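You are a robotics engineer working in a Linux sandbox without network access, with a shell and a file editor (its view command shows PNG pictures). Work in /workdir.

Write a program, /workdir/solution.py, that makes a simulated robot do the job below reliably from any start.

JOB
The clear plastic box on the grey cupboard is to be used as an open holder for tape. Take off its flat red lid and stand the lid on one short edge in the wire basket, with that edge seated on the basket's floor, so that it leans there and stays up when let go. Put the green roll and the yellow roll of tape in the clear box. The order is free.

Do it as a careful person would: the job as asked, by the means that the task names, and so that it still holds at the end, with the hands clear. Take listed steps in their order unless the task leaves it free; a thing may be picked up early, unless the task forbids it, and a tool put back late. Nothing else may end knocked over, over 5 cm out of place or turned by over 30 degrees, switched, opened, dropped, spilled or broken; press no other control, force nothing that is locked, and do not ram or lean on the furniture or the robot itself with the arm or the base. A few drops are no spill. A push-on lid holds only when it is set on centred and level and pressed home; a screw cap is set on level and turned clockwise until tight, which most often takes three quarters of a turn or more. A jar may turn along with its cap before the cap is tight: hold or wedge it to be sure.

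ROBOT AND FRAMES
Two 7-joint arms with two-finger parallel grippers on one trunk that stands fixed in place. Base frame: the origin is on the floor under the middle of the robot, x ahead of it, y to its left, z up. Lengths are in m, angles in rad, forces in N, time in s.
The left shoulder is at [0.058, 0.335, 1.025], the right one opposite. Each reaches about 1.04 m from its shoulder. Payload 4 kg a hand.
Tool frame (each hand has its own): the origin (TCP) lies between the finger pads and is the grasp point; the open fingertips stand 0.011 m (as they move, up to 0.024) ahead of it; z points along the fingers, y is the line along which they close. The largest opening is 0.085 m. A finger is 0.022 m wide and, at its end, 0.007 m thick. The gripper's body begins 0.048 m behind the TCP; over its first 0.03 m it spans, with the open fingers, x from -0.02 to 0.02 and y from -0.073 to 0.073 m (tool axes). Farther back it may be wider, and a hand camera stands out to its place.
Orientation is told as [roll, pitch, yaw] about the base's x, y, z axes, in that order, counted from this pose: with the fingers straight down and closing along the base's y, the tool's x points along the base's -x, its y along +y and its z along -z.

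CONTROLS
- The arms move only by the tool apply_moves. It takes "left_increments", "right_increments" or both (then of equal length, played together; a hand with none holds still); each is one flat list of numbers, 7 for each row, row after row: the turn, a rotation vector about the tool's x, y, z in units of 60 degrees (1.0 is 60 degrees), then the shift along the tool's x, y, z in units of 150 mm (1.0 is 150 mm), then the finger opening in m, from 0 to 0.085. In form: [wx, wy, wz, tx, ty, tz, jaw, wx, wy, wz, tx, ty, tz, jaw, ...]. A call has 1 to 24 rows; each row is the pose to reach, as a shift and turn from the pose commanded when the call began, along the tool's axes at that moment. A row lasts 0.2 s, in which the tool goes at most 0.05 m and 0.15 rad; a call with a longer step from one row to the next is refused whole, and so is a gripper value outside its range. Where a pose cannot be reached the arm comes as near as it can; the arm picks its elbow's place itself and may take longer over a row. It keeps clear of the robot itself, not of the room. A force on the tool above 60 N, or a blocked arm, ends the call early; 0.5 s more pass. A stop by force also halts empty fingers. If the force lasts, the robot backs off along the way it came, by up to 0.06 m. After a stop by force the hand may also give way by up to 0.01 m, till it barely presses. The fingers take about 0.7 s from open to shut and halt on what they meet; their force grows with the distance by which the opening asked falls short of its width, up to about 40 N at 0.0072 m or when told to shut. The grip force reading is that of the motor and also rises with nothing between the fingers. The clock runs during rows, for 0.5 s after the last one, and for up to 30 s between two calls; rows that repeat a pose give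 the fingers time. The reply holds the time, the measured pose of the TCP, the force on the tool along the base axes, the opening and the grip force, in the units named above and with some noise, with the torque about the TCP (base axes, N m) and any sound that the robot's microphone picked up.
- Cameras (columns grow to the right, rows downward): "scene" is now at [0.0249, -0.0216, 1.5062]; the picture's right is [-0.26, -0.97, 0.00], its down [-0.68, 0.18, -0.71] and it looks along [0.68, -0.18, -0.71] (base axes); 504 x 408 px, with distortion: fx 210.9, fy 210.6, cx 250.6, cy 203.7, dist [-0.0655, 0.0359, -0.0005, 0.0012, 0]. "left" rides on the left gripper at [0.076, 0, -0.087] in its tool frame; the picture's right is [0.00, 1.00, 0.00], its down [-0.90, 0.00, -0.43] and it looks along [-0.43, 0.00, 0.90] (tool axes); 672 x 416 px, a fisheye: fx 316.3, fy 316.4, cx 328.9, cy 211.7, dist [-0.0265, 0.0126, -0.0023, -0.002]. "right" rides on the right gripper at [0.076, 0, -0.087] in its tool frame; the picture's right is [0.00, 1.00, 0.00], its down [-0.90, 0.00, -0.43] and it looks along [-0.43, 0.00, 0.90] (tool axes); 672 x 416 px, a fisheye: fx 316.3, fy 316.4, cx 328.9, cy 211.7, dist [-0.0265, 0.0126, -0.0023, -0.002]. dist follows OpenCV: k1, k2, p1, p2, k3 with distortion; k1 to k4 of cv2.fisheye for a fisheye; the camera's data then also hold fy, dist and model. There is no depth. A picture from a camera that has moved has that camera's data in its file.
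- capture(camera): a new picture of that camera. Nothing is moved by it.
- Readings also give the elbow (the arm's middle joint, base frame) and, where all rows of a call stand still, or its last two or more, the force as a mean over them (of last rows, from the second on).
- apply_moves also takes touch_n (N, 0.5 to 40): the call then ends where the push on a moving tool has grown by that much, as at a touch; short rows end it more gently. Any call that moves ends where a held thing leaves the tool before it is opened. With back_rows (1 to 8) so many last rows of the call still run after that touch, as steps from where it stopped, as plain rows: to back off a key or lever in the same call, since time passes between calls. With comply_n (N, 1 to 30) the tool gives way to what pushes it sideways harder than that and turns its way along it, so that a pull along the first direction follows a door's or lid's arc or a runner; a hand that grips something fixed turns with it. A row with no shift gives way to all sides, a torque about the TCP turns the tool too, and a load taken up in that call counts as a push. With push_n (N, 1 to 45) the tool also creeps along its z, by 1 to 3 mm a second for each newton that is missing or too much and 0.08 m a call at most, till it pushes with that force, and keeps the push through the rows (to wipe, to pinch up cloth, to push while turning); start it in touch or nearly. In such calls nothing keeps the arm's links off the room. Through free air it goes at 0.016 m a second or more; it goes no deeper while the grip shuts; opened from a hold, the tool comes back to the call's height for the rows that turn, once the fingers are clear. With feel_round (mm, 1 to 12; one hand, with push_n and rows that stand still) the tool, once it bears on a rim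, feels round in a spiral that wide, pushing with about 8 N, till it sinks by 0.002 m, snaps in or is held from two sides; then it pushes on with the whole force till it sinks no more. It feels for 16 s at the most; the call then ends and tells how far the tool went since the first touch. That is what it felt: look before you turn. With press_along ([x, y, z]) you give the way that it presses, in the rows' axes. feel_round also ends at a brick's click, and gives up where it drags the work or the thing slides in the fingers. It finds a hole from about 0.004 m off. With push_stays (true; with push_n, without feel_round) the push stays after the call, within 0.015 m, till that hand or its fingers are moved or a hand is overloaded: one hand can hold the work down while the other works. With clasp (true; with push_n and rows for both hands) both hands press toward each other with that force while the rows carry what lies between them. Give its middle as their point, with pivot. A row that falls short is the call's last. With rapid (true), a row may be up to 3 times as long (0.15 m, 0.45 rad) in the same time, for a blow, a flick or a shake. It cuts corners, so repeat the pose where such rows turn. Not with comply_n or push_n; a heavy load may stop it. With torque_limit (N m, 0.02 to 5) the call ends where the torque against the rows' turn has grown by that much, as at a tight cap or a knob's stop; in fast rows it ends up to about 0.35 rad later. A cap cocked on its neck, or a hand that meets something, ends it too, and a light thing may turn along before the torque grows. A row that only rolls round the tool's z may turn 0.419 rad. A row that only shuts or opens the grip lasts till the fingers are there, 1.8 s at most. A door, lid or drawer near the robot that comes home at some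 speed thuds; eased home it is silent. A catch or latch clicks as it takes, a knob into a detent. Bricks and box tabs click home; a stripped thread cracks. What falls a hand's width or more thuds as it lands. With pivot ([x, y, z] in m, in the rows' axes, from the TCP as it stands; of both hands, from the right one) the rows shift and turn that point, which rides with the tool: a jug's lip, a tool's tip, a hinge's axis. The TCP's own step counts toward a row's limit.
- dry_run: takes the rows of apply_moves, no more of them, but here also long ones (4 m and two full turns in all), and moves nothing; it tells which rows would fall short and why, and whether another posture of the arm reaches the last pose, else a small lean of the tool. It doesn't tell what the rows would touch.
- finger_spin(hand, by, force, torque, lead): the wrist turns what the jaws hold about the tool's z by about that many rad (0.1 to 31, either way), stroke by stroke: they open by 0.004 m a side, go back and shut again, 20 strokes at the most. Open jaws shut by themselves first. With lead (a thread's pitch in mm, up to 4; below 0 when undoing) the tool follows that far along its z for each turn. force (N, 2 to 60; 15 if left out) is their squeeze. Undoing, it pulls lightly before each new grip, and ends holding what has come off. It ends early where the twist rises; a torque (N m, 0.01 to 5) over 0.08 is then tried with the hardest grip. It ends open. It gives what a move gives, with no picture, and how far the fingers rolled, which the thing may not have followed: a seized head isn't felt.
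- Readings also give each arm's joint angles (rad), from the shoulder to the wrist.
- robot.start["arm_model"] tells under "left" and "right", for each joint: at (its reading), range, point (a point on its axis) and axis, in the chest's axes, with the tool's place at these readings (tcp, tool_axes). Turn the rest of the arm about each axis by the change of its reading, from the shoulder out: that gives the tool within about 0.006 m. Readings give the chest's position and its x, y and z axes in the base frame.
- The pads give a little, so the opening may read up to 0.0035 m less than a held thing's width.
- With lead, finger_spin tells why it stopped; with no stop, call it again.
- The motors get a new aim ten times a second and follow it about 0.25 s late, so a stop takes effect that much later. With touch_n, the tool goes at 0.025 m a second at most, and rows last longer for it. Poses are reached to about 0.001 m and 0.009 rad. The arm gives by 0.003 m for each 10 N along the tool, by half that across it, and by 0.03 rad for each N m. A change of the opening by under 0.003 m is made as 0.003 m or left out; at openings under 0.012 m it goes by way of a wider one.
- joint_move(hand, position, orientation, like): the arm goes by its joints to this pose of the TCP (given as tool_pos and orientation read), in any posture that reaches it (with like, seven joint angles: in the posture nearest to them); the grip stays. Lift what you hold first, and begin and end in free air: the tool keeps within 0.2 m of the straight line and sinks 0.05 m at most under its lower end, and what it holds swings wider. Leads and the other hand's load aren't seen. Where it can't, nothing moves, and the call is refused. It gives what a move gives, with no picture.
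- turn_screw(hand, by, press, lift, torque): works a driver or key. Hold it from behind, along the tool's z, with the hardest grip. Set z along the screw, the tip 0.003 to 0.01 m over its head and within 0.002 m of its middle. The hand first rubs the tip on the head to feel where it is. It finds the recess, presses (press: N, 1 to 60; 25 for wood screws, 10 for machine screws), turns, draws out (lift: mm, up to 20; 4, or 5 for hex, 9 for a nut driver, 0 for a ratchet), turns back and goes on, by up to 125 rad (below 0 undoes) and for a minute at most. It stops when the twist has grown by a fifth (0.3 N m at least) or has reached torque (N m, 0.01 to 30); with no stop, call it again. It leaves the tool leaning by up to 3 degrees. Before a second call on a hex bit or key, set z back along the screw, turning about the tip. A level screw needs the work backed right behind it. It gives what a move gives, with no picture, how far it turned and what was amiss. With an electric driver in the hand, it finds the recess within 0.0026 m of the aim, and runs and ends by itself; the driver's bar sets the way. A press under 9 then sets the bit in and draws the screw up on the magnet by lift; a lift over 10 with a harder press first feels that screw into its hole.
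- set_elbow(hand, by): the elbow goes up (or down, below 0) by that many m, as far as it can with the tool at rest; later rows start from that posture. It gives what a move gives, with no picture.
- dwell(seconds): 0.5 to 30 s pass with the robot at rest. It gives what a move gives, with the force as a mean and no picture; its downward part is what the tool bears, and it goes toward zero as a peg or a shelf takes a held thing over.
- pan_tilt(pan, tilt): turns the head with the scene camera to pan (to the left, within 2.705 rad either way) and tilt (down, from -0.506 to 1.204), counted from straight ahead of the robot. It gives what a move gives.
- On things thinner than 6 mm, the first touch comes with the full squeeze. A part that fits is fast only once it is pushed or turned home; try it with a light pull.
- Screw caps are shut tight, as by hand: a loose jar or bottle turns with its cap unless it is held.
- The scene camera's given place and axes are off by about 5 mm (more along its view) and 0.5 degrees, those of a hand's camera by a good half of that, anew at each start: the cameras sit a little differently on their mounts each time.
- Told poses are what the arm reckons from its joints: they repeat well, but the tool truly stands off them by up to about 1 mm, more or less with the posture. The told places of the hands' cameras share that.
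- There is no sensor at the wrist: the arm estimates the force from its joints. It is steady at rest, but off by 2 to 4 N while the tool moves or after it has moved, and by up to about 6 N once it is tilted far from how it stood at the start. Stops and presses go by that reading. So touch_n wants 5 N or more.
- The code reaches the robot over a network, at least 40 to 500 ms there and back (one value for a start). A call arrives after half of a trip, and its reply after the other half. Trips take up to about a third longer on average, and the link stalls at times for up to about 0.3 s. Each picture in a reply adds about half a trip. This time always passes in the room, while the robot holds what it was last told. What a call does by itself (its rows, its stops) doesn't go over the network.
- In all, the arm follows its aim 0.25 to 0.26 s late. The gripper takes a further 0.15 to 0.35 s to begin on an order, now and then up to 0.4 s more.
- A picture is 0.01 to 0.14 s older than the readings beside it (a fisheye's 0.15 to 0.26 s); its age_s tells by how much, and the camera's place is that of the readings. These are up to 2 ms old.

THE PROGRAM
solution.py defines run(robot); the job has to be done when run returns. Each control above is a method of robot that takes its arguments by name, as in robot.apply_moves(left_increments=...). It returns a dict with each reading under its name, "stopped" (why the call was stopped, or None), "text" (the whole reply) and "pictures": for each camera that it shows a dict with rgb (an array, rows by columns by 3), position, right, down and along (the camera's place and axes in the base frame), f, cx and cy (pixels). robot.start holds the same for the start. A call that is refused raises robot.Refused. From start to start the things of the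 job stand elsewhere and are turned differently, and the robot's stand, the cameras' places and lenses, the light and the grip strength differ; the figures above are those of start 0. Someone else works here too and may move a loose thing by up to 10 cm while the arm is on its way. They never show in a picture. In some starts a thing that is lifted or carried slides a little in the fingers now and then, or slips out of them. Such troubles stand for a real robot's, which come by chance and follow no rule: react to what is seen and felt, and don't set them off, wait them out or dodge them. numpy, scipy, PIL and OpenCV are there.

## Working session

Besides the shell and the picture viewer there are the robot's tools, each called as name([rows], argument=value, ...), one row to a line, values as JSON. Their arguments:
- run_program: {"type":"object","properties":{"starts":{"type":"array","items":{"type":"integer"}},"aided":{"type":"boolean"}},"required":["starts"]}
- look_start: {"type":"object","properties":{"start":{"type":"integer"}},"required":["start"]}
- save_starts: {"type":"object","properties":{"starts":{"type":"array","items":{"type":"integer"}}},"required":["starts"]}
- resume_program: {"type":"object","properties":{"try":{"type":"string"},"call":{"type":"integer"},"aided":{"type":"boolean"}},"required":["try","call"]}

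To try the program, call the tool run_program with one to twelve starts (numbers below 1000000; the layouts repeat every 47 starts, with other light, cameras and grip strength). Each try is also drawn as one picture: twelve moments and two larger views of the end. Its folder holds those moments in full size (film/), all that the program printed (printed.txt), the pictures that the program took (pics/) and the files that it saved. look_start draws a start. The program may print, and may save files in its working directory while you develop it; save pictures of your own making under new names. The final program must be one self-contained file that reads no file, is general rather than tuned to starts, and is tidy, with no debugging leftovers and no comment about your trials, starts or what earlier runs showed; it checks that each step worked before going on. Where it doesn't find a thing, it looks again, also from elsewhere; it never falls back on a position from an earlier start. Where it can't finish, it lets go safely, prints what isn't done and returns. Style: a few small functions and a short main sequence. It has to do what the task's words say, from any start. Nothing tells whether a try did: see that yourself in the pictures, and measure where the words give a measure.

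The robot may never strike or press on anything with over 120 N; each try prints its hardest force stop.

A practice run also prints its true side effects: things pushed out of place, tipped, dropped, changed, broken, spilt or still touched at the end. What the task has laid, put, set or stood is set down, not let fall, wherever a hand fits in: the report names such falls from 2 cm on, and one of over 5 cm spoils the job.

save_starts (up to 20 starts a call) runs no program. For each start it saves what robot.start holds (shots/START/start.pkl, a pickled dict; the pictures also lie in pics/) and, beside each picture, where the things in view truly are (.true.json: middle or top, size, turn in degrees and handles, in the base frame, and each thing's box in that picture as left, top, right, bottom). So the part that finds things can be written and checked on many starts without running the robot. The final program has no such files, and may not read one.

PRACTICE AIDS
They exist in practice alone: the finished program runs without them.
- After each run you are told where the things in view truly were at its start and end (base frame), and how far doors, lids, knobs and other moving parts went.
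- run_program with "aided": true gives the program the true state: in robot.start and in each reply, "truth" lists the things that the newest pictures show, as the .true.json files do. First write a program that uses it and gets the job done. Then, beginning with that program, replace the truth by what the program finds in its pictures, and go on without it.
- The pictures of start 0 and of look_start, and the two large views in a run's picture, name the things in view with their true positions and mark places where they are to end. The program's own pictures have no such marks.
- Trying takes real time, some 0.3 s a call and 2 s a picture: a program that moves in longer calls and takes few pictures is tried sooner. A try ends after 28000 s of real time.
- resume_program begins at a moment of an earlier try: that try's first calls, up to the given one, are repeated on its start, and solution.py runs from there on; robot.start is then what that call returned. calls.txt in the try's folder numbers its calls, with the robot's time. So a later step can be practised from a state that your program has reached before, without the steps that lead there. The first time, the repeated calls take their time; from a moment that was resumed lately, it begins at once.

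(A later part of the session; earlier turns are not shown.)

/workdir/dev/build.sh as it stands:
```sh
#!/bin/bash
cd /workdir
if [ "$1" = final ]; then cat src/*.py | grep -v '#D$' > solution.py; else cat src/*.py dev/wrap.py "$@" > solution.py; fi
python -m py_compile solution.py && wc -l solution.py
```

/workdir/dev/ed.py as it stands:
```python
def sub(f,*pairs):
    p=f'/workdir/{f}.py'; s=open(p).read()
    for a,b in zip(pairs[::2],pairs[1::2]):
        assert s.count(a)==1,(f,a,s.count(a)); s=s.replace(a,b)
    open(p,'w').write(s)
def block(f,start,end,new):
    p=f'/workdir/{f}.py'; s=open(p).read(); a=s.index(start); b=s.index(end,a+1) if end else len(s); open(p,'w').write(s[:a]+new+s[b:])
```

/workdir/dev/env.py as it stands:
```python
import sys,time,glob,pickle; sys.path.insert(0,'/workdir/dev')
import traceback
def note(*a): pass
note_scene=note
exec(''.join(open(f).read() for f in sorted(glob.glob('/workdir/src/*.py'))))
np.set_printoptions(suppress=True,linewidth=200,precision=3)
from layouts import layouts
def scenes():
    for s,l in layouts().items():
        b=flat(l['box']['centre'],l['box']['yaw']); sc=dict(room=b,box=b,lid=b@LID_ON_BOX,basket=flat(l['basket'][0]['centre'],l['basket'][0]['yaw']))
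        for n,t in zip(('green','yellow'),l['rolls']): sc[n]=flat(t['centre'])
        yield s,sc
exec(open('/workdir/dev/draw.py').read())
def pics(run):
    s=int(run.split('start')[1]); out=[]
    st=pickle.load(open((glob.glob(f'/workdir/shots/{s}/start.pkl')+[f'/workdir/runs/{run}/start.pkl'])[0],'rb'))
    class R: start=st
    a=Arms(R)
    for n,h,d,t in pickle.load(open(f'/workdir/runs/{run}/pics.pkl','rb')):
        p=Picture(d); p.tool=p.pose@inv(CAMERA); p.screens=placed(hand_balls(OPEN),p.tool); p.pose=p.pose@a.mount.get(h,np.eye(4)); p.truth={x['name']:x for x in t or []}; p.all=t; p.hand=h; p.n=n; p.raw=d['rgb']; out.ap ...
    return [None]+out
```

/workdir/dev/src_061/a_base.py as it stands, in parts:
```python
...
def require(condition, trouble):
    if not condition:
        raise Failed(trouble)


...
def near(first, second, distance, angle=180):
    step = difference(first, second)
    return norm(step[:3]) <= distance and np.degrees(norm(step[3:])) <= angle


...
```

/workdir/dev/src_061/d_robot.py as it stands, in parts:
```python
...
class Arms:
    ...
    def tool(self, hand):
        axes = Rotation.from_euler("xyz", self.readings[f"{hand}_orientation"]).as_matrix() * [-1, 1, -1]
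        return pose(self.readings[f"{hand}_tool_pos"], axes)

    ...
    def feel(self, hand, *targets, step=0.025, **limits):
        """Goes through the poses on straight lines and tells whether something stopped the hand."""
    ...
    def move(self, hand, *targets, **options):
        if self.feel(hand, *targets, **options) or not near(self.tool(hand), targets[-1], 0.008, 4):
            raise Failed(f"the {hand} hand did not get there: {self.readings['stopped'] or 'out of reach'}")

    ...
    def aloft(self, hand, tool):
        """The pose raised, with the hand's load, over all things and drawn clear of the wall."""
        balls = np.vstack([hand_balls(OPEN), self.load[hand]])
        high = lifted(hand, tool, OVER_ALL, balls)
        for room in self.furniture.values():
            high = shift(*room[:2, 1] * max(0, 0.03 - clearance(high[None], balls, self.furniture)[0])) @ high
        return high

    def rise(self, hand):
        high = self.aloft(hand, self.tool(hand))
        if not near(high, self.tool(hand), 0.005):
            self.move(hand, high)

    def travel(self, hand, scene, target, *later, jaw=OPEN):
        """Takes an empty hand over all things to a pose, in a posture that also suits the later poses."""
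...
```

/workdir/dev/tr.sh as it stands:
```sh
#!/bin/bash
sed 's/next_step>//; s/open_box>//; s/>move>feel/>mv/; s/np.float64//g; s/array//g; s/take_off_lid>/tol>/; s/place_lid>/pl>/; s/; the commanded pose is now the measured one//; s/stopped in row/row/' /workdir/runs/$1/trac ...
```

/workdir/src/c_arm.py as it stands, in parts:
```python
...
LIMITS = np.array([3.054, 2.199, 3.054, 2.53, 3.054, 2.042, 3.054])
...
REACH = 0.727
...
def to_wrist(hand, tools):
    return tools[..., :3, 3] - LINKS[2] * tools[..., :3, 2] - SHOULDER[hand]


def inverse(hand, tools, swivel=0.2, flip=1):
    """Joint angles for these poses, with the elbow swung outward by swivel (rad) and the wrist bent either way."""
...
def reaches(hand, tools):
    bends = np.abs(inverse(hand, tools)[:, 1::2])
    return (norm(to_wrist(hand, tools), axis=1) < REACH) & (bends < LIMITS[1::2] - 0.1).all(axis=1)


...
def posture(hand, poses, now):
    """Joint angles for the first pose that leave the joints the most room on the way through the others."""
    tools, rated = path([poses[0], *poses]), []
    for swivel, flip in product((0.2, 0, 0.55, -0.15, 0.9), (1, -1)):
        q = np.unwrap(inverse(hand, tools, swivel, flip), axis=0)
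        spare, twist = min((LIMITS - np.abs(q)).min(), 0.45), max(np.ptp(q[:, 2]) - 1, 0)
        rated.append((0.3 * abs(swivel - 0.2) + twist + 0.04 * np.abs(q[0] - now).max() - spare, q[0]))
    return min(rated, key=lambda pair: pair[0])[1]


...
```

run_program(starts=[86,39,1,52,77,112], aided=true)

```text
start 86: the program ran to its end; ended at 241 s after 99 calls; force stops 0; side effects: none; picture: runs/062_start86/film.png
truly, at the start (base frame, m): store box middle [0.598, -0.575, 0.83], turned 4.0 degrees; lid middle [0.598, -0.575, 0.859], turned 4.0 degrees; wire basket middle [0.73, -0.716, 0.83], turned 12.0 degrees; insulating tape middle [0.612, -0.417, 0.809], turned -11.0 degrees; insulating tape middle [0.349, -0.678, 0.809], turned 2.0 degrees
truly, at the end (base frame, m): store box middle [0.598, -0.557, 0.83], turned 25.0 degrees; lid middle [0.598, -0.557, 0.859], turned 25.0 degrees; wire basket middle [0.73, -0.716, 0.83], turned 12.0 degrees; insulating tape middle [0.612, -0.417, 0.809], turned -11.0 degrees; insulating tape middle [0.349, -0.678, 0.809], turned 2.0 degrees
truly, parts that move: cleaner timer dial turns from 0 (shut) to 150 (open) degrees: 0 at the start, 0 to 0 on the way, 0 at the end; cleaner lid turns from 0 (shut) to 105 (open) degrees: -0 at the start, -0 to -0 on the way, -0 at the end; right low cupboard door turns from 0 (shut) to 108 (open) degrees: 0 at the start, 0 to 0 on the way, 0 at the end; cleaner start key slides from 0 (shut) to 2 (open) mm: -0 at the start, -0 to -0 on the way, -0 at the end
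Trouble: the right hand did not get there: out of reach
Trouble: the right hand did not get there: out of reach
Trouble: the right hand did not get there: out of reach
Not done: the lid is not standing in the basket; the green roll is not in the box; the yellow roll is not in the box

start 39: the program ran to its end; ended at 509 s after 267 calls; force stops 0; side effects: none; picture: runs/062_start39/film.png
truly, at the start (base frame, m): store box middle [0.598, -0.575, 0.83], turned 4.0 degrees; lid middle [0.598, -0.575, 0.859], turned 4.0 degrees; wire basket middle [0.73, -0.716, 0.83], turned 12.0 degrees; insulating tape middle [0.612, -0.417, 0.809], turned -11.0 degrees; insulating tape middle [0.349, -0.678, 0.809], turned 2.0 degrees
truly, at the end (base frame, m): store box middle [0.598, -0.558, 0.83], turned 26.0 degrees; lid middle [0.762, -0.723, 0.901], turned -82.0 degrees; wire basket middle [0.732, -0.719, 0.83], turned 10.0 degrees; insulating tape middle [0.631, -0.541, 0.813], turned 12.0 degrees; insulating tape middle [0.566, -0.576, 0.813], turned -21.0 degrees; buffed ring middle [0.701, -0.44, 0.801], turned 114.0 degrees; buffed ring middle [0.735, -0.449, 0.801], turned 14.0 degrees; buffed ring middle [0.768, -0.434, 0.801], turned -86.0 degrees; cleaner timer dial middle [0.901, -0.459, 0.862], turned to 0.0 degrees (shut 0.0, open 150.0); cleaner lid middle [0.947, -0.547, 0.926], turned to -0.0 degrees (shut 0.0, open 105.0); ultrasonic cleaner middle [0.947, -0.539, 0.861], turned -176.0 degrees; cleaner start key middle [0.973, -0.464, 0.856], slid to -0.0 (shut 0.0, open 0.002)
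truly, parts that move: cleaner timer dial turns from 0 (shut) to 150 (open) degrees: 0 at the start, 0 to 0 on the way, 0 at the end; cleaner lid turns from 0 (shut) to 105 (open) degrees: -0 at the start, -0 to -0 on the way, -0 at the end; cleaner start key slides from 0 (shut) to 2 (open) mm: -0 at the start, -0 to -0 on the way, -0 at the end; right low cupboard door turns from 0 (shut) to 108 (open) degrees: 0 at the start, 0 to 0 on the way, 0 at the end; top drawer slides from 0 (shut) to 315 (open) mm: 0 at the start, 0 to 0 on the way, 0 at the end
Trouble: the fingers missed the yellow roll
Trouble: the right hand did not get there: out of reach
Trouble: there is no free viewpoint
The job is done.

start 1: the program ran to its end; ended at 602 s after 310 calls; force stops 0; side effects: none; picture: runs/062_start1/film.png
truly, at the start (base frame, m): store box middle [0.623, 0.523, 0.83], turned 90.0 degrees; lid middle [0.623, 0.523, 0.859], turned 90.0 degrees; wire basket middle [0.757, 0.665, 0.83], turned -176.0 degrees; insulating tape middle [0.438, 0.591, 0.809], turned -157.0 degrees; insulating tape middle [0.583, 0.378, 0.809], turned -53.0 degrees; buffed ring middle [0.496, 0.635, 0.801], turned -160.0 degrees; buffed ring middle [0.507, 0.668, 0.801], turned 100.0 degrees; buffed ring middle [0.495, 0.703, 0.801], turned 0.0 degrees; cleaner timer dial middle [0.53, 0.833, 0.862], turned to 0.0 degrees (shut 0.0, open 150.0)
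truly, at the end (base frame, m): store box middle [0.61, 0.511, 0.83], turned 69.0 degrees; lid middle [0.784, 0.677, 0.9], turned 103.0 degrees; wire basket middle [0.757, 0.666, 0.83], turned -176.0 degrees; insulating tape middle [0.625, 0.547, 0.813], turned -132.0 degrees; insulating tape middle [0.601, 0.48, 0.813], turned -138.0 degrees; buffed ring middle [0.496, 0.635, 0.801], turned -160.0 degrees; buffed ring middle [0.507, 0.668, 0.801], turned 100.0 degrees; buffed ring middle [0.495, 0.703, 0.801], turned 0.0 degrees; cleaner timer dial middle [0.53, 0.833, 0.862], turned to 0.0 degrees (shut 0.0, open 150.0); cleaner lid middle [0.621, 0.873, 0.926], turned to -0.0 degrees (shut 0.0, open 105.0); cleaner start key middle [0.54, 0.905, 0.856], slid to -0.0 (shut 0.0, open 0.002); ultrasonic cleaner middle [0.613, 0.873, 0.861], turned -90.0 degrees
truly, parts that move: cleaner timer dial turns from 0 (shut) to 150 (open) degrees: 0 at the start, 0 to 0 on the way, 0 at the end; cleaner start key slides from 0 (shut) to 2 (open) mm: -0 at the start, -0 to -0 on the way, -0 at the end; cleaner lid turns from 0 (shut) to 105 (open) degrees: -0 at the start, -0 to -0 on the way, -0 at the end; right low cupboard door turns from 0 (shut) to 108 (open) degrees: 0 at the start, 0 to 0 on the way, 0 at the end; top drawer slides from 0 (shut) to 315 (open) mm: 0 at the start, 0 to 0 on the way, 0 at the end
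The job is done.

start 52: the program ran to its end; ended at 519 s after 234 calls; force stops 0; side effects: none; picture: runs/062_start52/film.png
truly, at the start (base frame, m): store box middle [0.818, -0.073, 0.83], turned 41.0 degrees; lid middle [0.818, -0.073, 0.859], turned 41.0 degrees; wire basket middle [0.97, -0.127, 0.83], turned -23.0 degrees; insulating tape middle [0.736, 0.06, 0.809], turned 87.0 degrees; insulating tape middle [0.592, -0.267, 0.809], turned 35.0 degrees
truly, at the end (base frame, m): store box middle [0.795, -0.093, 0.83], turned 40.0 degrees; lid middle [0.941, -0.126, 0.9], turned -100.0 degrees; wire basket middle [0.97, -0.128, 0.83], turned -23.0 degrees; insulating tape middle [0.824, -0.068, 0.813], turned 22.0 degrees; insulating tape middle [0.768, -0.113, 0.813], turned -161.0 degrees; buffed ring middle [0.82, 0.097, 0.801], turned 151.0 degrees; buffed ring middle [0.853, 0.109, 0.801], turned 51.0 degrees; buffed ring middle [0.871, 0.142, 0.801], turned -49.0 degrees; cleaner timer dial middle [0.993, 0.2, 0.862], turned to 0.0 degrees (shut 0.0, open 150.0); cleaner lid middle [1.083, 0.156, 0.926], turned to -0.0 degrees (shut 0.0, open 105.0); ultrasonic cleaner middle [1.077, 0.162, 0.861], turned -139.0 degrees; cleaner start key middle [1.054, 0.238, 0.856], slid to -0.0 (shut 0.0, open 0.002)
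truly, parts that move: cleaner timer dial turns from 0 (shut) to 150 (open) degrees: 0 at the start, 0 to 0 on the way, 0 at the end; cleaner lid turns from 0 (shut) to 105 (open) degrees: -0 at the start, -0 to -0 on the way, -0 at the end; cleaner start key slides from 0 (shut) to 2 (open) mm: -0 at the start, -0 to -0 on the way, -0 at the end; top drawer slides from 0 (shut) to 315 (open) mm: 0 at the start, 0 to 0 on the way, 0 at the end; second drawer slides from 0 (shut) to 315 (open) mm: 0 at the start, 0 to 0 on the way, 0 at the end; right low cupboard door turns from 0 (shut) to 108 (open) degrees: 0 at the start, 0 to 0 on the way, 0 at the end
The job is done.

start 77: the program ran to its end; ended at 486 s after 259 calls; force stops 0; side effects: none; picture: runs/062_start77/film.png
truly, at the start (base frame, m): store box middle [0.831, -0.104, 0.83], turned 40.0 degrees; lid middle [0.831, -0.104, 0.859], turned 40.0 degrees; wire basket middle [0.926, 0.017, 0.83], turned -140.0 degrees; insulating tape middle [0.65, -0.04, 0.809], turned -151.0 degrees; insulating tape middle [0.59, -0.174, 0.809], turned 155.0 degrees
truly, at the end (base frame, m): store box middle [0.808, -0.123, 0.83], turned 40.0 degrees; lid middle [0.898, 0.007, 0.901], turned 125.0 degrees; wire basket middle [0.925, 0.018, 0.83], turned -140.0 degrees; insulating tape middle [0.834, -0.098, 0.813], turned -128.0 degrees; insulating tape middle [0.778, -0.148, 0.813], turned 90.0 degrees; buffed ring middle [0.836, 0.065, 0.801], turned 150.0 degrees; buffed ring middle [0.869, 0.078, 0.801], turned 50.0 degrees; buffed ring middle [0.888, 0.11, 0.801], turned -50.0 degrees; cleaner timer dial middle [1.01, 0.166, 0.862], turned to 0.0 degrees (shut 0.0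, open 150.0); cleaner lid middle [1.099, 0.121, 0.926], turned to -0.0 degrees (shut 0.0, open 105.0); cleaner start key middle [1.072, 0.204, 0.856], slid to -0.0 (shut 0.0, open 0.002); ultrasonic cleaner middle [1.094, 0.127, 0.861], turned -140.0 degrees
truly, parts that move: cleaner timer dial turns from 0 (shut) to 150 (open) degrees: 0 at the start, 0 to 0 on the way, 0 at the end; cleaner lid turns from 0 (shut) to 105 (open) degrees: -0 at the start, -0 to -0 on the way, -0 at the end; cleaner start key slides from 0 (shut) to 2 (open) mm: -0 at the start, -0 to -0 on the way, -0 at the end; right low cupboard door turns from 0 (shut) to 108 (open) degrees: 0 at the start, 0 to 0 on the way, 0 at the end; top drawer slides from 0 (shut) to 315 (open) mm: 0 at the start, 0 to 0 on the way, 0 at the end
Trouble: the fingers missed the yellow roll
The job is done.

start 112: the program ran to its end; ended at 462 s after 232 calls; force stops 0; side effects: none; picture: runs/062_start112/film.png
truly, at the start (base frame, m): store box middle [0.813, 0.024, 0.83], turned 50.0 degrees; lid middle [0.813, 0.024, 0.859], turned 50.0 degrees; wire basket middle [0.93, -0.053, 0.83], turned -146.0 degrees; insulating tape middle [0.559, 0.006, 0.809], turned -45.0 degrees; insulating tape middle [0.78, -0.156, 0.809], turned -16.0 degrees
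truly, at the end (base frame, m): store box middle [0.786, -0.001, 0.83], turned 49.0 degrees; lid middle [0.904, -0.058, 0.901], turned 114.0 degrees; wire basket middle [0.932, -0.05, 0.83], turned -145.0 degrees; insulating tape middle [0.812, 0.024, 0.813], turned -111.0 degrees; insulating tape middle [0.764, -0.031, 0.813], turned -116.0 degrees; buffed ring middle [0.789, 0.192, 0.801], turned 160.0 degrees; buffed ring middle [0.819, 0.209, 0.801], turned 60.0 degrees; buffed ring middle [0.832, 0.244, 0.801], turned -40.0 degrees; cleaner timer dial middle [0.943, 0.32, 0.862], turned to 0.0 degrees (shut 0.0, open 150.0); cleaner lid middle [1.039, 0.291, 0.926], turned to -0.0 degrees (shut 0.0, open 105.0); cleaner start key middle [0.998, 0.368, 0.856], slid to -0.0 (shut 0.0, open 0.002); ultrasonic cleaner middle [1.032, 0.297, 0.861], turned -130.0 degrees
truly, parts that move: cleaner timer dial turns from 0 (shut) to 150 (open) degrees: 0 at the start, 0 to 0 on the way, 0 at the end; cleaner lid turns from 0 (shut) to 105 (open) degrees: -0 at the start, -0 to -0 on the way, -0 at the end; cleaner start key slides from 0 (shut) to 2 (open) mm: -0 at the start, -0 to -0 on the way, -0 at the end; right low cupboard door turns from 0 (shut) to 108 (open) degrees: 0 at the start, 0 to 0 on the way, 0 at the end
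The job is done.
```

```bash
cd /workdir && python dev/sum.py 062; Q=1 dev/tr.sh 062_start86 210 | grep -v -E "^# fit|^  |picture" | sed -n 28,62p; echo; Q=1 dev/tr.sh 062_start39 200 | grep -v -E "^# fit|^  |picture" | grep -B8 -A3 "TROUBLE"
```

```text
062_start1 y/l b0 shove box left y/l b0 touch6.4 strength0 PEEL(0,T,-2N,0.017) g2/2 elbow320 g3/3 g3/1 elbow174 g6/1 g1/1 g4/1 s[41,-10,18,-121,8,-10] o[44,-11,18,-121,9,-10] g/l b2 y/l elbow45 b6
062_start39 shove box right y/r !!the fingers missed the yellow roll touch6.0 STOP@95:open_box>take_off_lid>peel_off:the arm was blocked; the com PEEL(0,F,-0N,0.017) strength112 PEEL(0,T,0N,0.017) g1/2 elbow322 g0/0 g1/1 g1/0 g0/0 s[37,-14,21,-121,8,-11] o[37,-14,21,-121,8,-11] g/r b1 y/r b1 !!the right hand did not get there: out of reach !!there is no free viewpoint
062_start52 y/r b0 touch7.4 strength0 PEEL(0,T,1N,0.017) g2/2 elbow289 g2/2 g2/1 g1/0 g1/0 s[37,-14,17,-121,7,-11] o[38,-14,18,-122,9,-10] g/r b3 y/r b2
062_start77 touch6.4 strength0 PEEL(0,T,-2N,0.017) g2/1 elbow38 g3/1 elbow53 g1/1 elbow288 g5/1 g3/1 g0/0 g1/0 s[38,-14,19,-121,8,-11] o[39,-14,20,-121,8,-10] g/r b3 y/r !!the fingers missed the yellow roll y/r b2
062_start86 shove box right y/r REFUSED@46 !!the right hand did not get there: out of reach y/r REFUSED@69 !!the right hand did not get there: out of reach y/r REFUSED@92 !!the right hand did not get there: out of reach REFUSED@96
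062_start112 touch7.0 strength0 PEEL(0,T,-1N,0.017) g2/1 elbow56 g2/1 elbow65 g1/1 elbow177 g2/1 g1/1 g0/0 g0/0 s[38,-14,19,-121,8,-11] o[38,-14,19,-122,9,-10] g/r b4 y/r b2
28 t76.5 make_way>shove>rest>swing right p[0.2955,-0.5452,1.1636] F[2.4,0.3,0.5] w0.0852 g0.0 q[-0.7,-0.2,0.0,1.7,0.0,1.4,-0.0]
29 t78.0 make_way>shove>grip right p[0.2956,-0.5454,1.1634] F[2.3,0.3,0.9] w0.0852 g0.1 q[-0.7,-0.2,0.0,1.7,0.0,1.4,-0.0]
# VIEW [30. 65.  0.] -0.12 0.06
30 t81.8 survey>look_at>travel>swing right p[0.1463,-0.0727,1.046] F[0.9,0.3,1.6] w0.0852 g0.0 q[0.2,-0.0,-0.7,1.9,-0.2,1.3,0.7]
31 t85.9 survey>look_at>travel>swing right p[-0.1686,-0.3742,1.0144] F[0.7,-0.7,-0.2] w0.0852 g0.0 q[1.3,0.2,-1.5,2.1,-0.4,1.2,1.3]
32 t89.9 survey>look_at>travel>swing right p[0.212,-0.5076,1.044] F[1.5,-0.5,1.0] w0.0852 g0.0 q[2.0,0.2,-2.2,2.4,-0.7,1.3,2.3]
33 t91.0 survey>look_at>travel>mv right p[0.2118,-0.5072,1.0304] F[0.6,1.1,1.4] w0.0852 g0.0 q[2.0,0.1,-2.2,2.4,-0.7,1.3,2.4]
# VIEW [ 0. 65.  0.] 0.0 0.06
34 t94.0 survey>look_at>travel>swing left p[0.5503,-0.0621,1.1484] F[1.8,-0.2,1.8] w0.0852 g0.2 q[0.6,0.4,-0.1,1.3,0.2,1.0,-0.1]
35 t96.8 survey>look_at>travel>swing left p[0.578,-0.3759,1.0441] F[2.3,-1.8,3.2] w0.0852 g0.1 q[0.9,0.9,-0.2,0.8,0.3,0.5,-0.2]
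36 t98.2 survey>look_at>travel>mv left p[0.5787,-0.3752,1.0308] F[2.2,-1.1,1.1] w0.0852 g0.1 q[0.9,0.9,-0.2,0.9,0.3,0.5,-0.2]
# SCENE lid[1, 18, 68]y21z1.00 box[1, 18, 0]y21z1.00 basket[121, -149, 0]y8z1.00 green[25, 156, 0]y143z1.00 yellow[-256, -84, 0]y52z1.00 missing 
# roll plan yellow right 0.019 -1.0 -1.0 [ 0.      0.      1.     -0.1912  0.2034 -0.    ]
41 t105.4 set_aside>move_roll>rest>rise>mv left p[0.5785,-0.3751,1.0432] F[1.2,-1.0,3.0] w0.0852 g0.0 q[0.9,0.9,-0.2,0.8,0.3,0.5,-0.2]
42 t108.1 set_aside>move_roll>rest>swing left p[0.5503,-0.062,1.1478] F[1.9,-1.4,0.6] w0.0852 g0.0 q[0.6,0.4,-0.1,1.3,0.2,0.9,-0.1]
43 t110.7 set_aside>move_roll>rest>swing left p[0.3505,0.1997,1.1634] F[1.6,-1.0,1.0] w0.0852 g0.1 q[0.4,-0.2,-0.0,1.7,-0.0,1.3,0.0]
44 t111.9 set_aside>move_roll>travel>rise>mv right p[0.2116,-0.5074,1.0442] F[0.1,1.3,0.2] w0.0852 g0.1 q[2.0,0.2,-2.2,2.4,-0.7,1.3,2.3]
45 t114.8 set_aside>move_roll>travel>swing right p[-0.1311,-0.4467,1.0461] F[1.1,0.2,2.0] w0.0852 g0.2 q[1.3,0.2,-1.6,2.1,-0.5,1.4,2.1]
46 joint_move set_aside>move_roll>travel>swing REFUSED it found no way there; nothing moved
47 t119.2 set_aside>move_roll>travel>swing>mv right p[-0.0705,-0.1215,1.0425] F[0.8,-0.9,1.5] w0.0852 g0.1 q[0.4,0.4,-1.6,1.9,-0.1,1.3,1.7] X{'right hand out of reach, approached as far as the arm can': "row 14
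# TROUBLE the right hand did not get there: out of reach 
48 t120.7 free_hands>let_go>grip left p[0.3507,0.1994,1.1633] F[0.7,-2.3,1.0] w0.0852 g0.1 q[0.4,-0.2,-0.0,1.7,-0.0,1.3,0.0]
49 t121.9 free_hands>let_go>rest>rise>mv right p[-0.0709,-0.1218,1.048] F[0.9,-0.2,0.9] w0.0852 g0.1 q[0.4,0.4,-1.6,1.9,-0.1,1.3,1.7]
50 t125.6 free_hands>let_go>rest>swing right p[0.2981,-0.1449,1.0387] F[-0.8,0.3,0.0] w0.0852 g0.0 q[-0.2,0.1,-0.8,1.8,-0.0,1.3,0.8]
51 t129.2 free_hands>let_go>rest>swing right p[0.2958,-0.5455,1.1635] F[1.0,-0.1,1.5] w0.0852 g0.1 q[-0.7,-0.2,0.0,1.7,0.0,1.4,0.0]
52 t130.6 free_hands>let_go>grip right p[0.2958,-0.5456,1.1636] F[0.7,0.1,1.5] w0.0852 g0.0 q[-0.7,-0.2,0.0,1.7,0.0,1.4,0.0]
# VIEW [30. 65.  0.] -0.12 0.06
53 t134.4 survey>look_at>travel>swing right p[0.1474,-0.0721,1.0475] F[0.8,0.7,0.0] w0.0852 g0.1 q[0.2,-0.0,-0.8,1.9,-0.2,1.3,0.7]
54 t138.9 survey>look_at>travel>swing right p[-0.17,-0.3744,1.0159] F[1.1,0.5,1.1] w0.0852 g0.1 q[1.3,0.2,-1.5,2.1,-0.4,1.2,1.3]
55 t142.8 survey>look_at>travel>swing right p[0.2123,-0.5082,1.0442] F[-0.8,0.2,-0.1] w0.0852 g0.1 q[2.1,0.2,-2.2,2.4,-0.7,1.3,2.3]
56 t144.1 survey>look_at>travel>mv right p[0.2121,-0.5083,1.0308] F[0.7,-0.1,1.3] w0.0852 g0.0 q[2.1,0.1,-2.2,2.4,-0.7,1.3,2.4]
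# VIEW [ 0. 65.  0.] 0.0 0.06
57 t147.0 survey>look_at>travel>swing left p[0.5519,-0.0602,1.1494] F[0.1,0.1,1.3] w0.0852 g0.0 q[0.6,0.4,-0.2,1.3,0.2,0.9,-0.1]
58 t150.3 survey>look_at>travel>swing left p[0.5793,-0.3746,1.0446] F[0.5,-1.5,0.8] w0.0852 g0.0 q[0.8,0.9,-0.2,0.8,0.3,0.5,-0.2]
59 t152.2 survey>look_at>travel>mv left p[0.5787,-0.3756,1.0299] F[1.8,0.6,0.4] w0.0852 g0.2 q[0.9,0.9,-0.2,0.9,0.3,0.5,-0.2]

42 t87.3 set_aside>move_roll>rest>swing left p[0.3509,0.1992,1.1629] F[1.8,-1.4,-0.3] w0.0853 g0.1 q[0.4,-0.2,-0.0,1.7,-0.0,1.3,0.0]
43 t88.1 set_aside>move_roll>travel>rise>mv right p[0.2873,-0.3877,1.0439] F[-0.5,0.6,-0.1] w0.0853 g0.1 q[-1.2,0.2,-2.2,2.4,0.9,1.5,-2.5]
44 t94.5 set_aside>move_roll>travel>swing right p[0.3192,-0.4551,1.0156] F[-1.2,1.9,0.3] w0.0853 g0.0 q[-1.2,0.3,-1.3,1.9,0.6,1.5,-0.5]
45 t101.1 set_aside>move_roll>travel>swing right p[0.3347,-0.663,1.0414] F[-0.7,0.3,0.9] w0.0853 g0.0 q[-1.2,0.4,-0.5,1.5,0.2,1.3,1.5]
46 t102.9 set_aside>move_roll>travel>mv right p[0.3354,-0.6632,0.9075] F[-0.9,-0.1,-0.8] w0.0853 g0.0 q[-1.2,0.5,-0.4,1.8,0.2,1.0,1.4]
49 t105.9 set_aside>move_roll>pick_roll>grip right p[0.3353,-0.6631,0.9071] F[-0.4,0.2,-1.2] w0.0379 g0.1 q[-1.2,0.5,-0.4,1.8,0.2,1.0,1.4]
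50 t110.1 set_aside>move_roll>pick_roll>mv right p[0.3337,-0.6634,0.8271] F[0.4,1.1,-0.1] w0.0379 g0.2 q[-1.1,0.6,-0.4,1.9,0.3,0.7,1.4]
51 t111.6 set_aside>move_roll>pick_roll>grip right p[0.3337,-0.6633,0.8272] F[0.4,1.1,-0.1] w0.0 g33.0 q[-1.1,0.6,-0.4,1.9,0.3,0.7,1.4]
# TROUBLE the fingers missed the yellow roll 
52 t112.6 free_hands>let_go>grip left p[0.3509,0.1994,1.1634] F[0.7,-0.7,-1.1] w0.0853 g0.0 q[0.4,-0.2,-0.0,1.7,-0.0,1.3,0.0]
53 t114.2 free_hands>let_go>draw_back>grip right p[0.3337,-0.6633,0.8273] F[0.5,1.1,-0.1] w0.03 g0.1 q[-1.1,0.6,-0.4,1.9,0.3,0.7,1.4]
54 t117.1 free_hands>let_go>draw_back>feel right p[0.3337,-0.6632,0.8874] F[-1.1,-0.4,-0.3] w0.03 g0.1 q[-1.2,0.5,-0.4,1.8,0.3,0.9,1.4]
--
234 tNone store_roll>move_roll>carry>can_go right every row is in reach
235 t461.5 store_roll>move_roll>carry>mv right p[0.5619,-0.5658,0.9343] F[-0.1,1.2,0.8] w0.0181 g40.5 q[-0.2,1.1,0.3,0.6,0.1,1.9,-1.3] X{'stops so far': 1}
# EV b1
238 t467.3 store_roll>move_roll>lower_roll>feel right p[0.5631,-0.5668,0.8549] F[-0.9,0.8,0.3] w0.0181 g40.3 q[-0.1,1.1,0.3,0.8,0.1,1.7,-1.3] X{'stops so far': 1}
239 t468.7 store_roll>move_roll>grip right p[0.5631,-0.5668,0.8549] F[-0.9,0.8,0.2] w0.022 g0.1 q[-0.1,1.1,0.3,0.8,0.1,1.7,-1.3] X{'stops so far': 1}
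240 t470.0 store_roll>move_roll>grip right p[0.5631,-0.5668,0.8549] F[-0.9,0.8,0.3] w0.0308 g0.0 q[-0.1,1.1,0.3,0.8,0.1,1.7,-1.3] X{'stops so far': 1}
241 t472.4 store_roll>move_roll>mv right p[0.563,-0.5665,0.9346] F[-2.1,0.3,0.0] w0.0308 g0.1 q[-0.2,1.1,0.3,0.7,0.1,1.9,-1.3] X{'stops so far': 1}
242 t474.1 store_roll>move_roll>rest>rise>mv right p[0.553,-0.5643,1.0234] F[-0.8,1.1,-0.7] w0.0308 g0.0 q[-0.1,1.0,0.5,0.5,0.1,2.1,-1.2] X{'right hand out of reach, approached as far as the arm can':
# TROUBLE the right hand did not get there: out of reach 
243 t475.1 free_hands>let_go>grip left p[0.3503,0.199,1.1639] F[1.7,-0.4,-0.9] w0.0848 g0.2 q[0.4,-0.2,0.0,1.7,0.0,1.4,-0.0] X{'stops so far': 1}
244 t476.4 free_hands>let_go>draw_back>grip right p[0.5533,-0.5639,1.0234] F[-0.4,1.2,-0.8] w0.0461 g0.0 q[-0.1,1.0,0.5,0.5,0.1,2.1,-1.2] X{'stops so far': 1}
245 t477.6 free_hands>let_go>draw_back>feel right p[0.5569,-0.5615,1.0311] F[0.0,0.6,-0.4] w0.0461 g0.0 q[-0.1,1.0,0.5,0.5,0.1,2.1,-1.2] X{'right hand out of reach, approached as far as the arm can': 
--
# VIEW [-30.  65.   0.] -0.12 0.06
248 t480.9 survey>look_at>travel>rise>mv right p[0.5562,-0.561,1.0406] F[0.0,-0.8,0.2] w0.0848 g0.0 q[-0.1,1.0,0.5,0.5,0.0,2.1,-1.1] X{'right hand out of reach, approached as far as the arm can': 'row
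# VIEW [15. 75.  0.] -0.26 0.06
249 t481.7 survey>look_at>travel>rise>mv right p[0.5557,-0.5615,1.0471] F[-1.1,0.7,0.5] w0.0848 g0.1 q[-0.1,1.0,0.5,0.5,0.0,2.0,-1.1] X{'right hand out of reach, approached as far as the arm can': 'ro
# VIEW [30.   65.    0.05] -0.12 0.06
250 t482.5 survey>look_at>travel>rise>mv right p[0.5555,-0.5612,1.0515] F[0.6,0.1,0.6] w0.0848 g0.1 q[-0.1,1.0,0.5,0.5,0.0,2.1,-1.1] X{'right hand out of reach, approached as far as the arm can': 'row
# VIEW [-90.  65.   0.] -0.36 0.06
251 t483.2 survey>look_at>travel>rise>mv right p[0.5544,-0.5605,1.0553] F[-0.2,-1.8,0.9] w0.0848 g0.0 q[-0.1,0.9,0.6,0.5,0.0,2.1,-1.1] X{'right hand out of reach, approached as far as the arm can': 'r
# TROUBLE there is no free viewpoint 
252 t484.2 free_hands>let_go>grip left p[0.3503,0.199,1.1639] F[1.2,-0.6,-1.3] w0.0848 g0.1 q[0.4,-0.2,0.0,1.7,0.0,1.4,-0.0] X{'stops so far': 1}
253 t484.9 free_hands>let_go>rest>rise>mv right p[0.554,-0.5614,1.0597] F[-0.4,-1.0,2.0] w0.0848 g0.2 q[-0.1,1.0,0.6,0.5,-0.0,2.1,-1.1] X{'stops so far': 1}
254 t487.3 free_hands>let_go>rest>swing right p[0.4134,-0.6136,1.1437] F[0.9,1.2,-0.1] w0.0848 g0.1 q[-0.4,0.4,0.3,1.1,-0.0,1.7,-0.5] X{'stops so far': 1}
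```

```bash
cd /workdir && cat > /tmp/e.py <<'EOF'
exec(open('/workdir/dev/ed.py').read())
sub('src/c_arm',
"""max(np.ptp(q[:, 2]) - 1, 0)""","""max(np.abs(q[:, 2]).max() - 1.3, 0)""",
"""    bends = np.abs(inverse(hand, tools)[:, 1::2])
    return (norm(to_wrist(hand, tools), axis=1) < REACH) & (bends < LIMITS[1::2] - 0.1).all(axis=1)
""","""    wrists, bends = to_wrist(hand, tools), np.abs(inverse(hand, tools)[:, 1::2])
    return (norm(wrists, axis=1) < REACH) & (wrists[:, 0] > 0) & (bends < LIMITS[1::2] - 0.1).all(axis=1)
""")
sub('src/d_robot',
"""    def rise(self, hand):
        high = self.aloft(hand, self.tool(hand))
        if not near(high, self.tool(hand), 0.005):
            self.move(hand, high)
""","""    def rise(self, hand):
        \"\"\"Lifts a hand over all things, or as far as the arm's posture allows.\"\"\"
        high = self.aloft(hand, self.tool(hand))
        if not near(high, self.tool(hand), 0.005) and self.feel(hand, high):
            require(not self.readings["stopped"], f"the {hand} hand was stopped")
""")
EOF
python /tmp/e.py; python /tmp/t.py | tail -36 | awk 'NR%3==0'; cat dev/layouts.py | head -30; ls shots | tr '\n' ' '
```

```text
  1 left old [-2.5  0.4 -2.1  2.4  1.2  0.2 -0.8] new [-0.9 -0.1  0.   2.4  1.7 -0.4 -1.4]
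  4 right old [-1.2  0.1 -1.8  2.3  1.7  0.2 -1.7] new [ 0.4 -0.  -0.   2.3  0.  -0.  -0. ]
  7 right old [-1.   0.2 -2.1  2.3  1.3  1.  -2. ] new [ 0.9 -0.1  0.   2.3  1.2  0.8 -1.9]
  10 right old [-0.9  0.2 -1.5  2.3 -1.4 -0.2  1.5] new [ 0.4  0.   0.   2.3 -0.  -0.   0. ]
  13 right old [-1.1  0.2 -2.2  2.4  1.3  1.  -2. ] new [ 1.  -0.1  0.   2.4  1.2  0.8 -1.9]
  16 left old [-2.4  0.2 -2.   2.3  1.7  0.2 -1.7] new [-0.5 -0.1  0.   2.3  0.  -0.  -0. ]
  19 right old [-1.7  0.2 -2.2  2.4  1.7  0.2 -1.6] new [ 0.4 -0.1  0.   2.4  0.  -0.  -0. ]
  22 right old [-1.3  0.2 -2.   2.3  1.7  0.2 -1.7] new [ 0.5 -0.1 -0.   2.3  0.  -0.  -0. ]
  25 right old [-2.5  0.2 -2.3  2.4 -1.2  0.4  1.7] new [-0.3 -0.1  0.   2.4 -1.3  0.6  1.9]
  28 right old [-1.4  0.2 -2.3  2.4  1.5  0.6 -1.8] new [ 0.7 -0.1  0.   2.4 -1.7 -0.4  1.4]
  31 right old [-1.6  0.2 -2.1  2.4  1.7  0.2 -1.7] new [ 0.4 -0.1  0.   2.4 -0.  -0.   0. ]
[-2.066  0.149 -2.093  1.97   0.408  1.19  -1.391] [-0.122 -0.065 -0.     1.97   0.258  1.129 -1.198]
import json,pickle,glob,numpy as np
def layouts():
    out={}
    for s in sorted(int(p.split('/')[-1]) for p in glob.glob('/workdir/shots/*')):
        th={}
        for c in ['scene','left','right']:
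            for t in json.load(open(f'/workdir/shots/{s}/pics/000_{c}.true.json'))['things']: th[(t['name'],tuple(t['centre']))]=t
        for f in glob.glob(f'/workdir/runs/027_start{s}/log.pkl'):
            for c,p,tt in pickle.load(open(f,'rb')):
                for t in tt: th[(t['name'],tuple(t['centre']))]=t
        g=lambda n:[t for k,t in th.items() if k[0]==n]
        out[s]=dict(box=(g('lid')+g('store box'))[0],basket=g('wire basket'),rolls=g('insulating tape'),other=[k for k in th if k[0] not in('lid','store box','wire basket','insulating tape')])
    return out
if __name__=='__main__':
  for s,l in layouts().items():
    b=l['box']; a=np.radians(b['yaw']); R=np.array([[np.cos(a),np.sin(a)],[-np.sin(a),np.cos(a)]]); f=lambda t:(R@(np.array(t['centre'][:2])-b['centre'][:2])*1000).round().astype(int).tolist()
    print(s,b['centre'][:2],b['yaw'],'basket',[(f(t),(t['yaw']-b['yaw'])%180) for t in l['basket']],'rolls',[f(t) for t in l['rolls']],l['other'])
0 1 10 11 12 13 14 15 16 17 18 19 2 20 21 22 23 24 25 26 27 28 29 3 30 31 32 33 4 5 6 7 8 9 
```

```bash
cd /workdir && dev/build.sh && nproc && (for g in "0 1 2 3 4 5 6 7 8" "9 10 11 12 13 14 15 16 17" "18 19 20 21 22 23 24 25" "26 27 28 29 30 31 32 33"; do OMP_NUM_THREADS=1 timeout 500 python dev/t2.py $g & done; wait) > /tmp/t2.txt; wc -l /tmp/t2.txt; grep -E "FAILED|LOOP|Error" /tmp/t2.txt
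```

```text
1587 solution.py
2
34 /tmp/t2.txt
```

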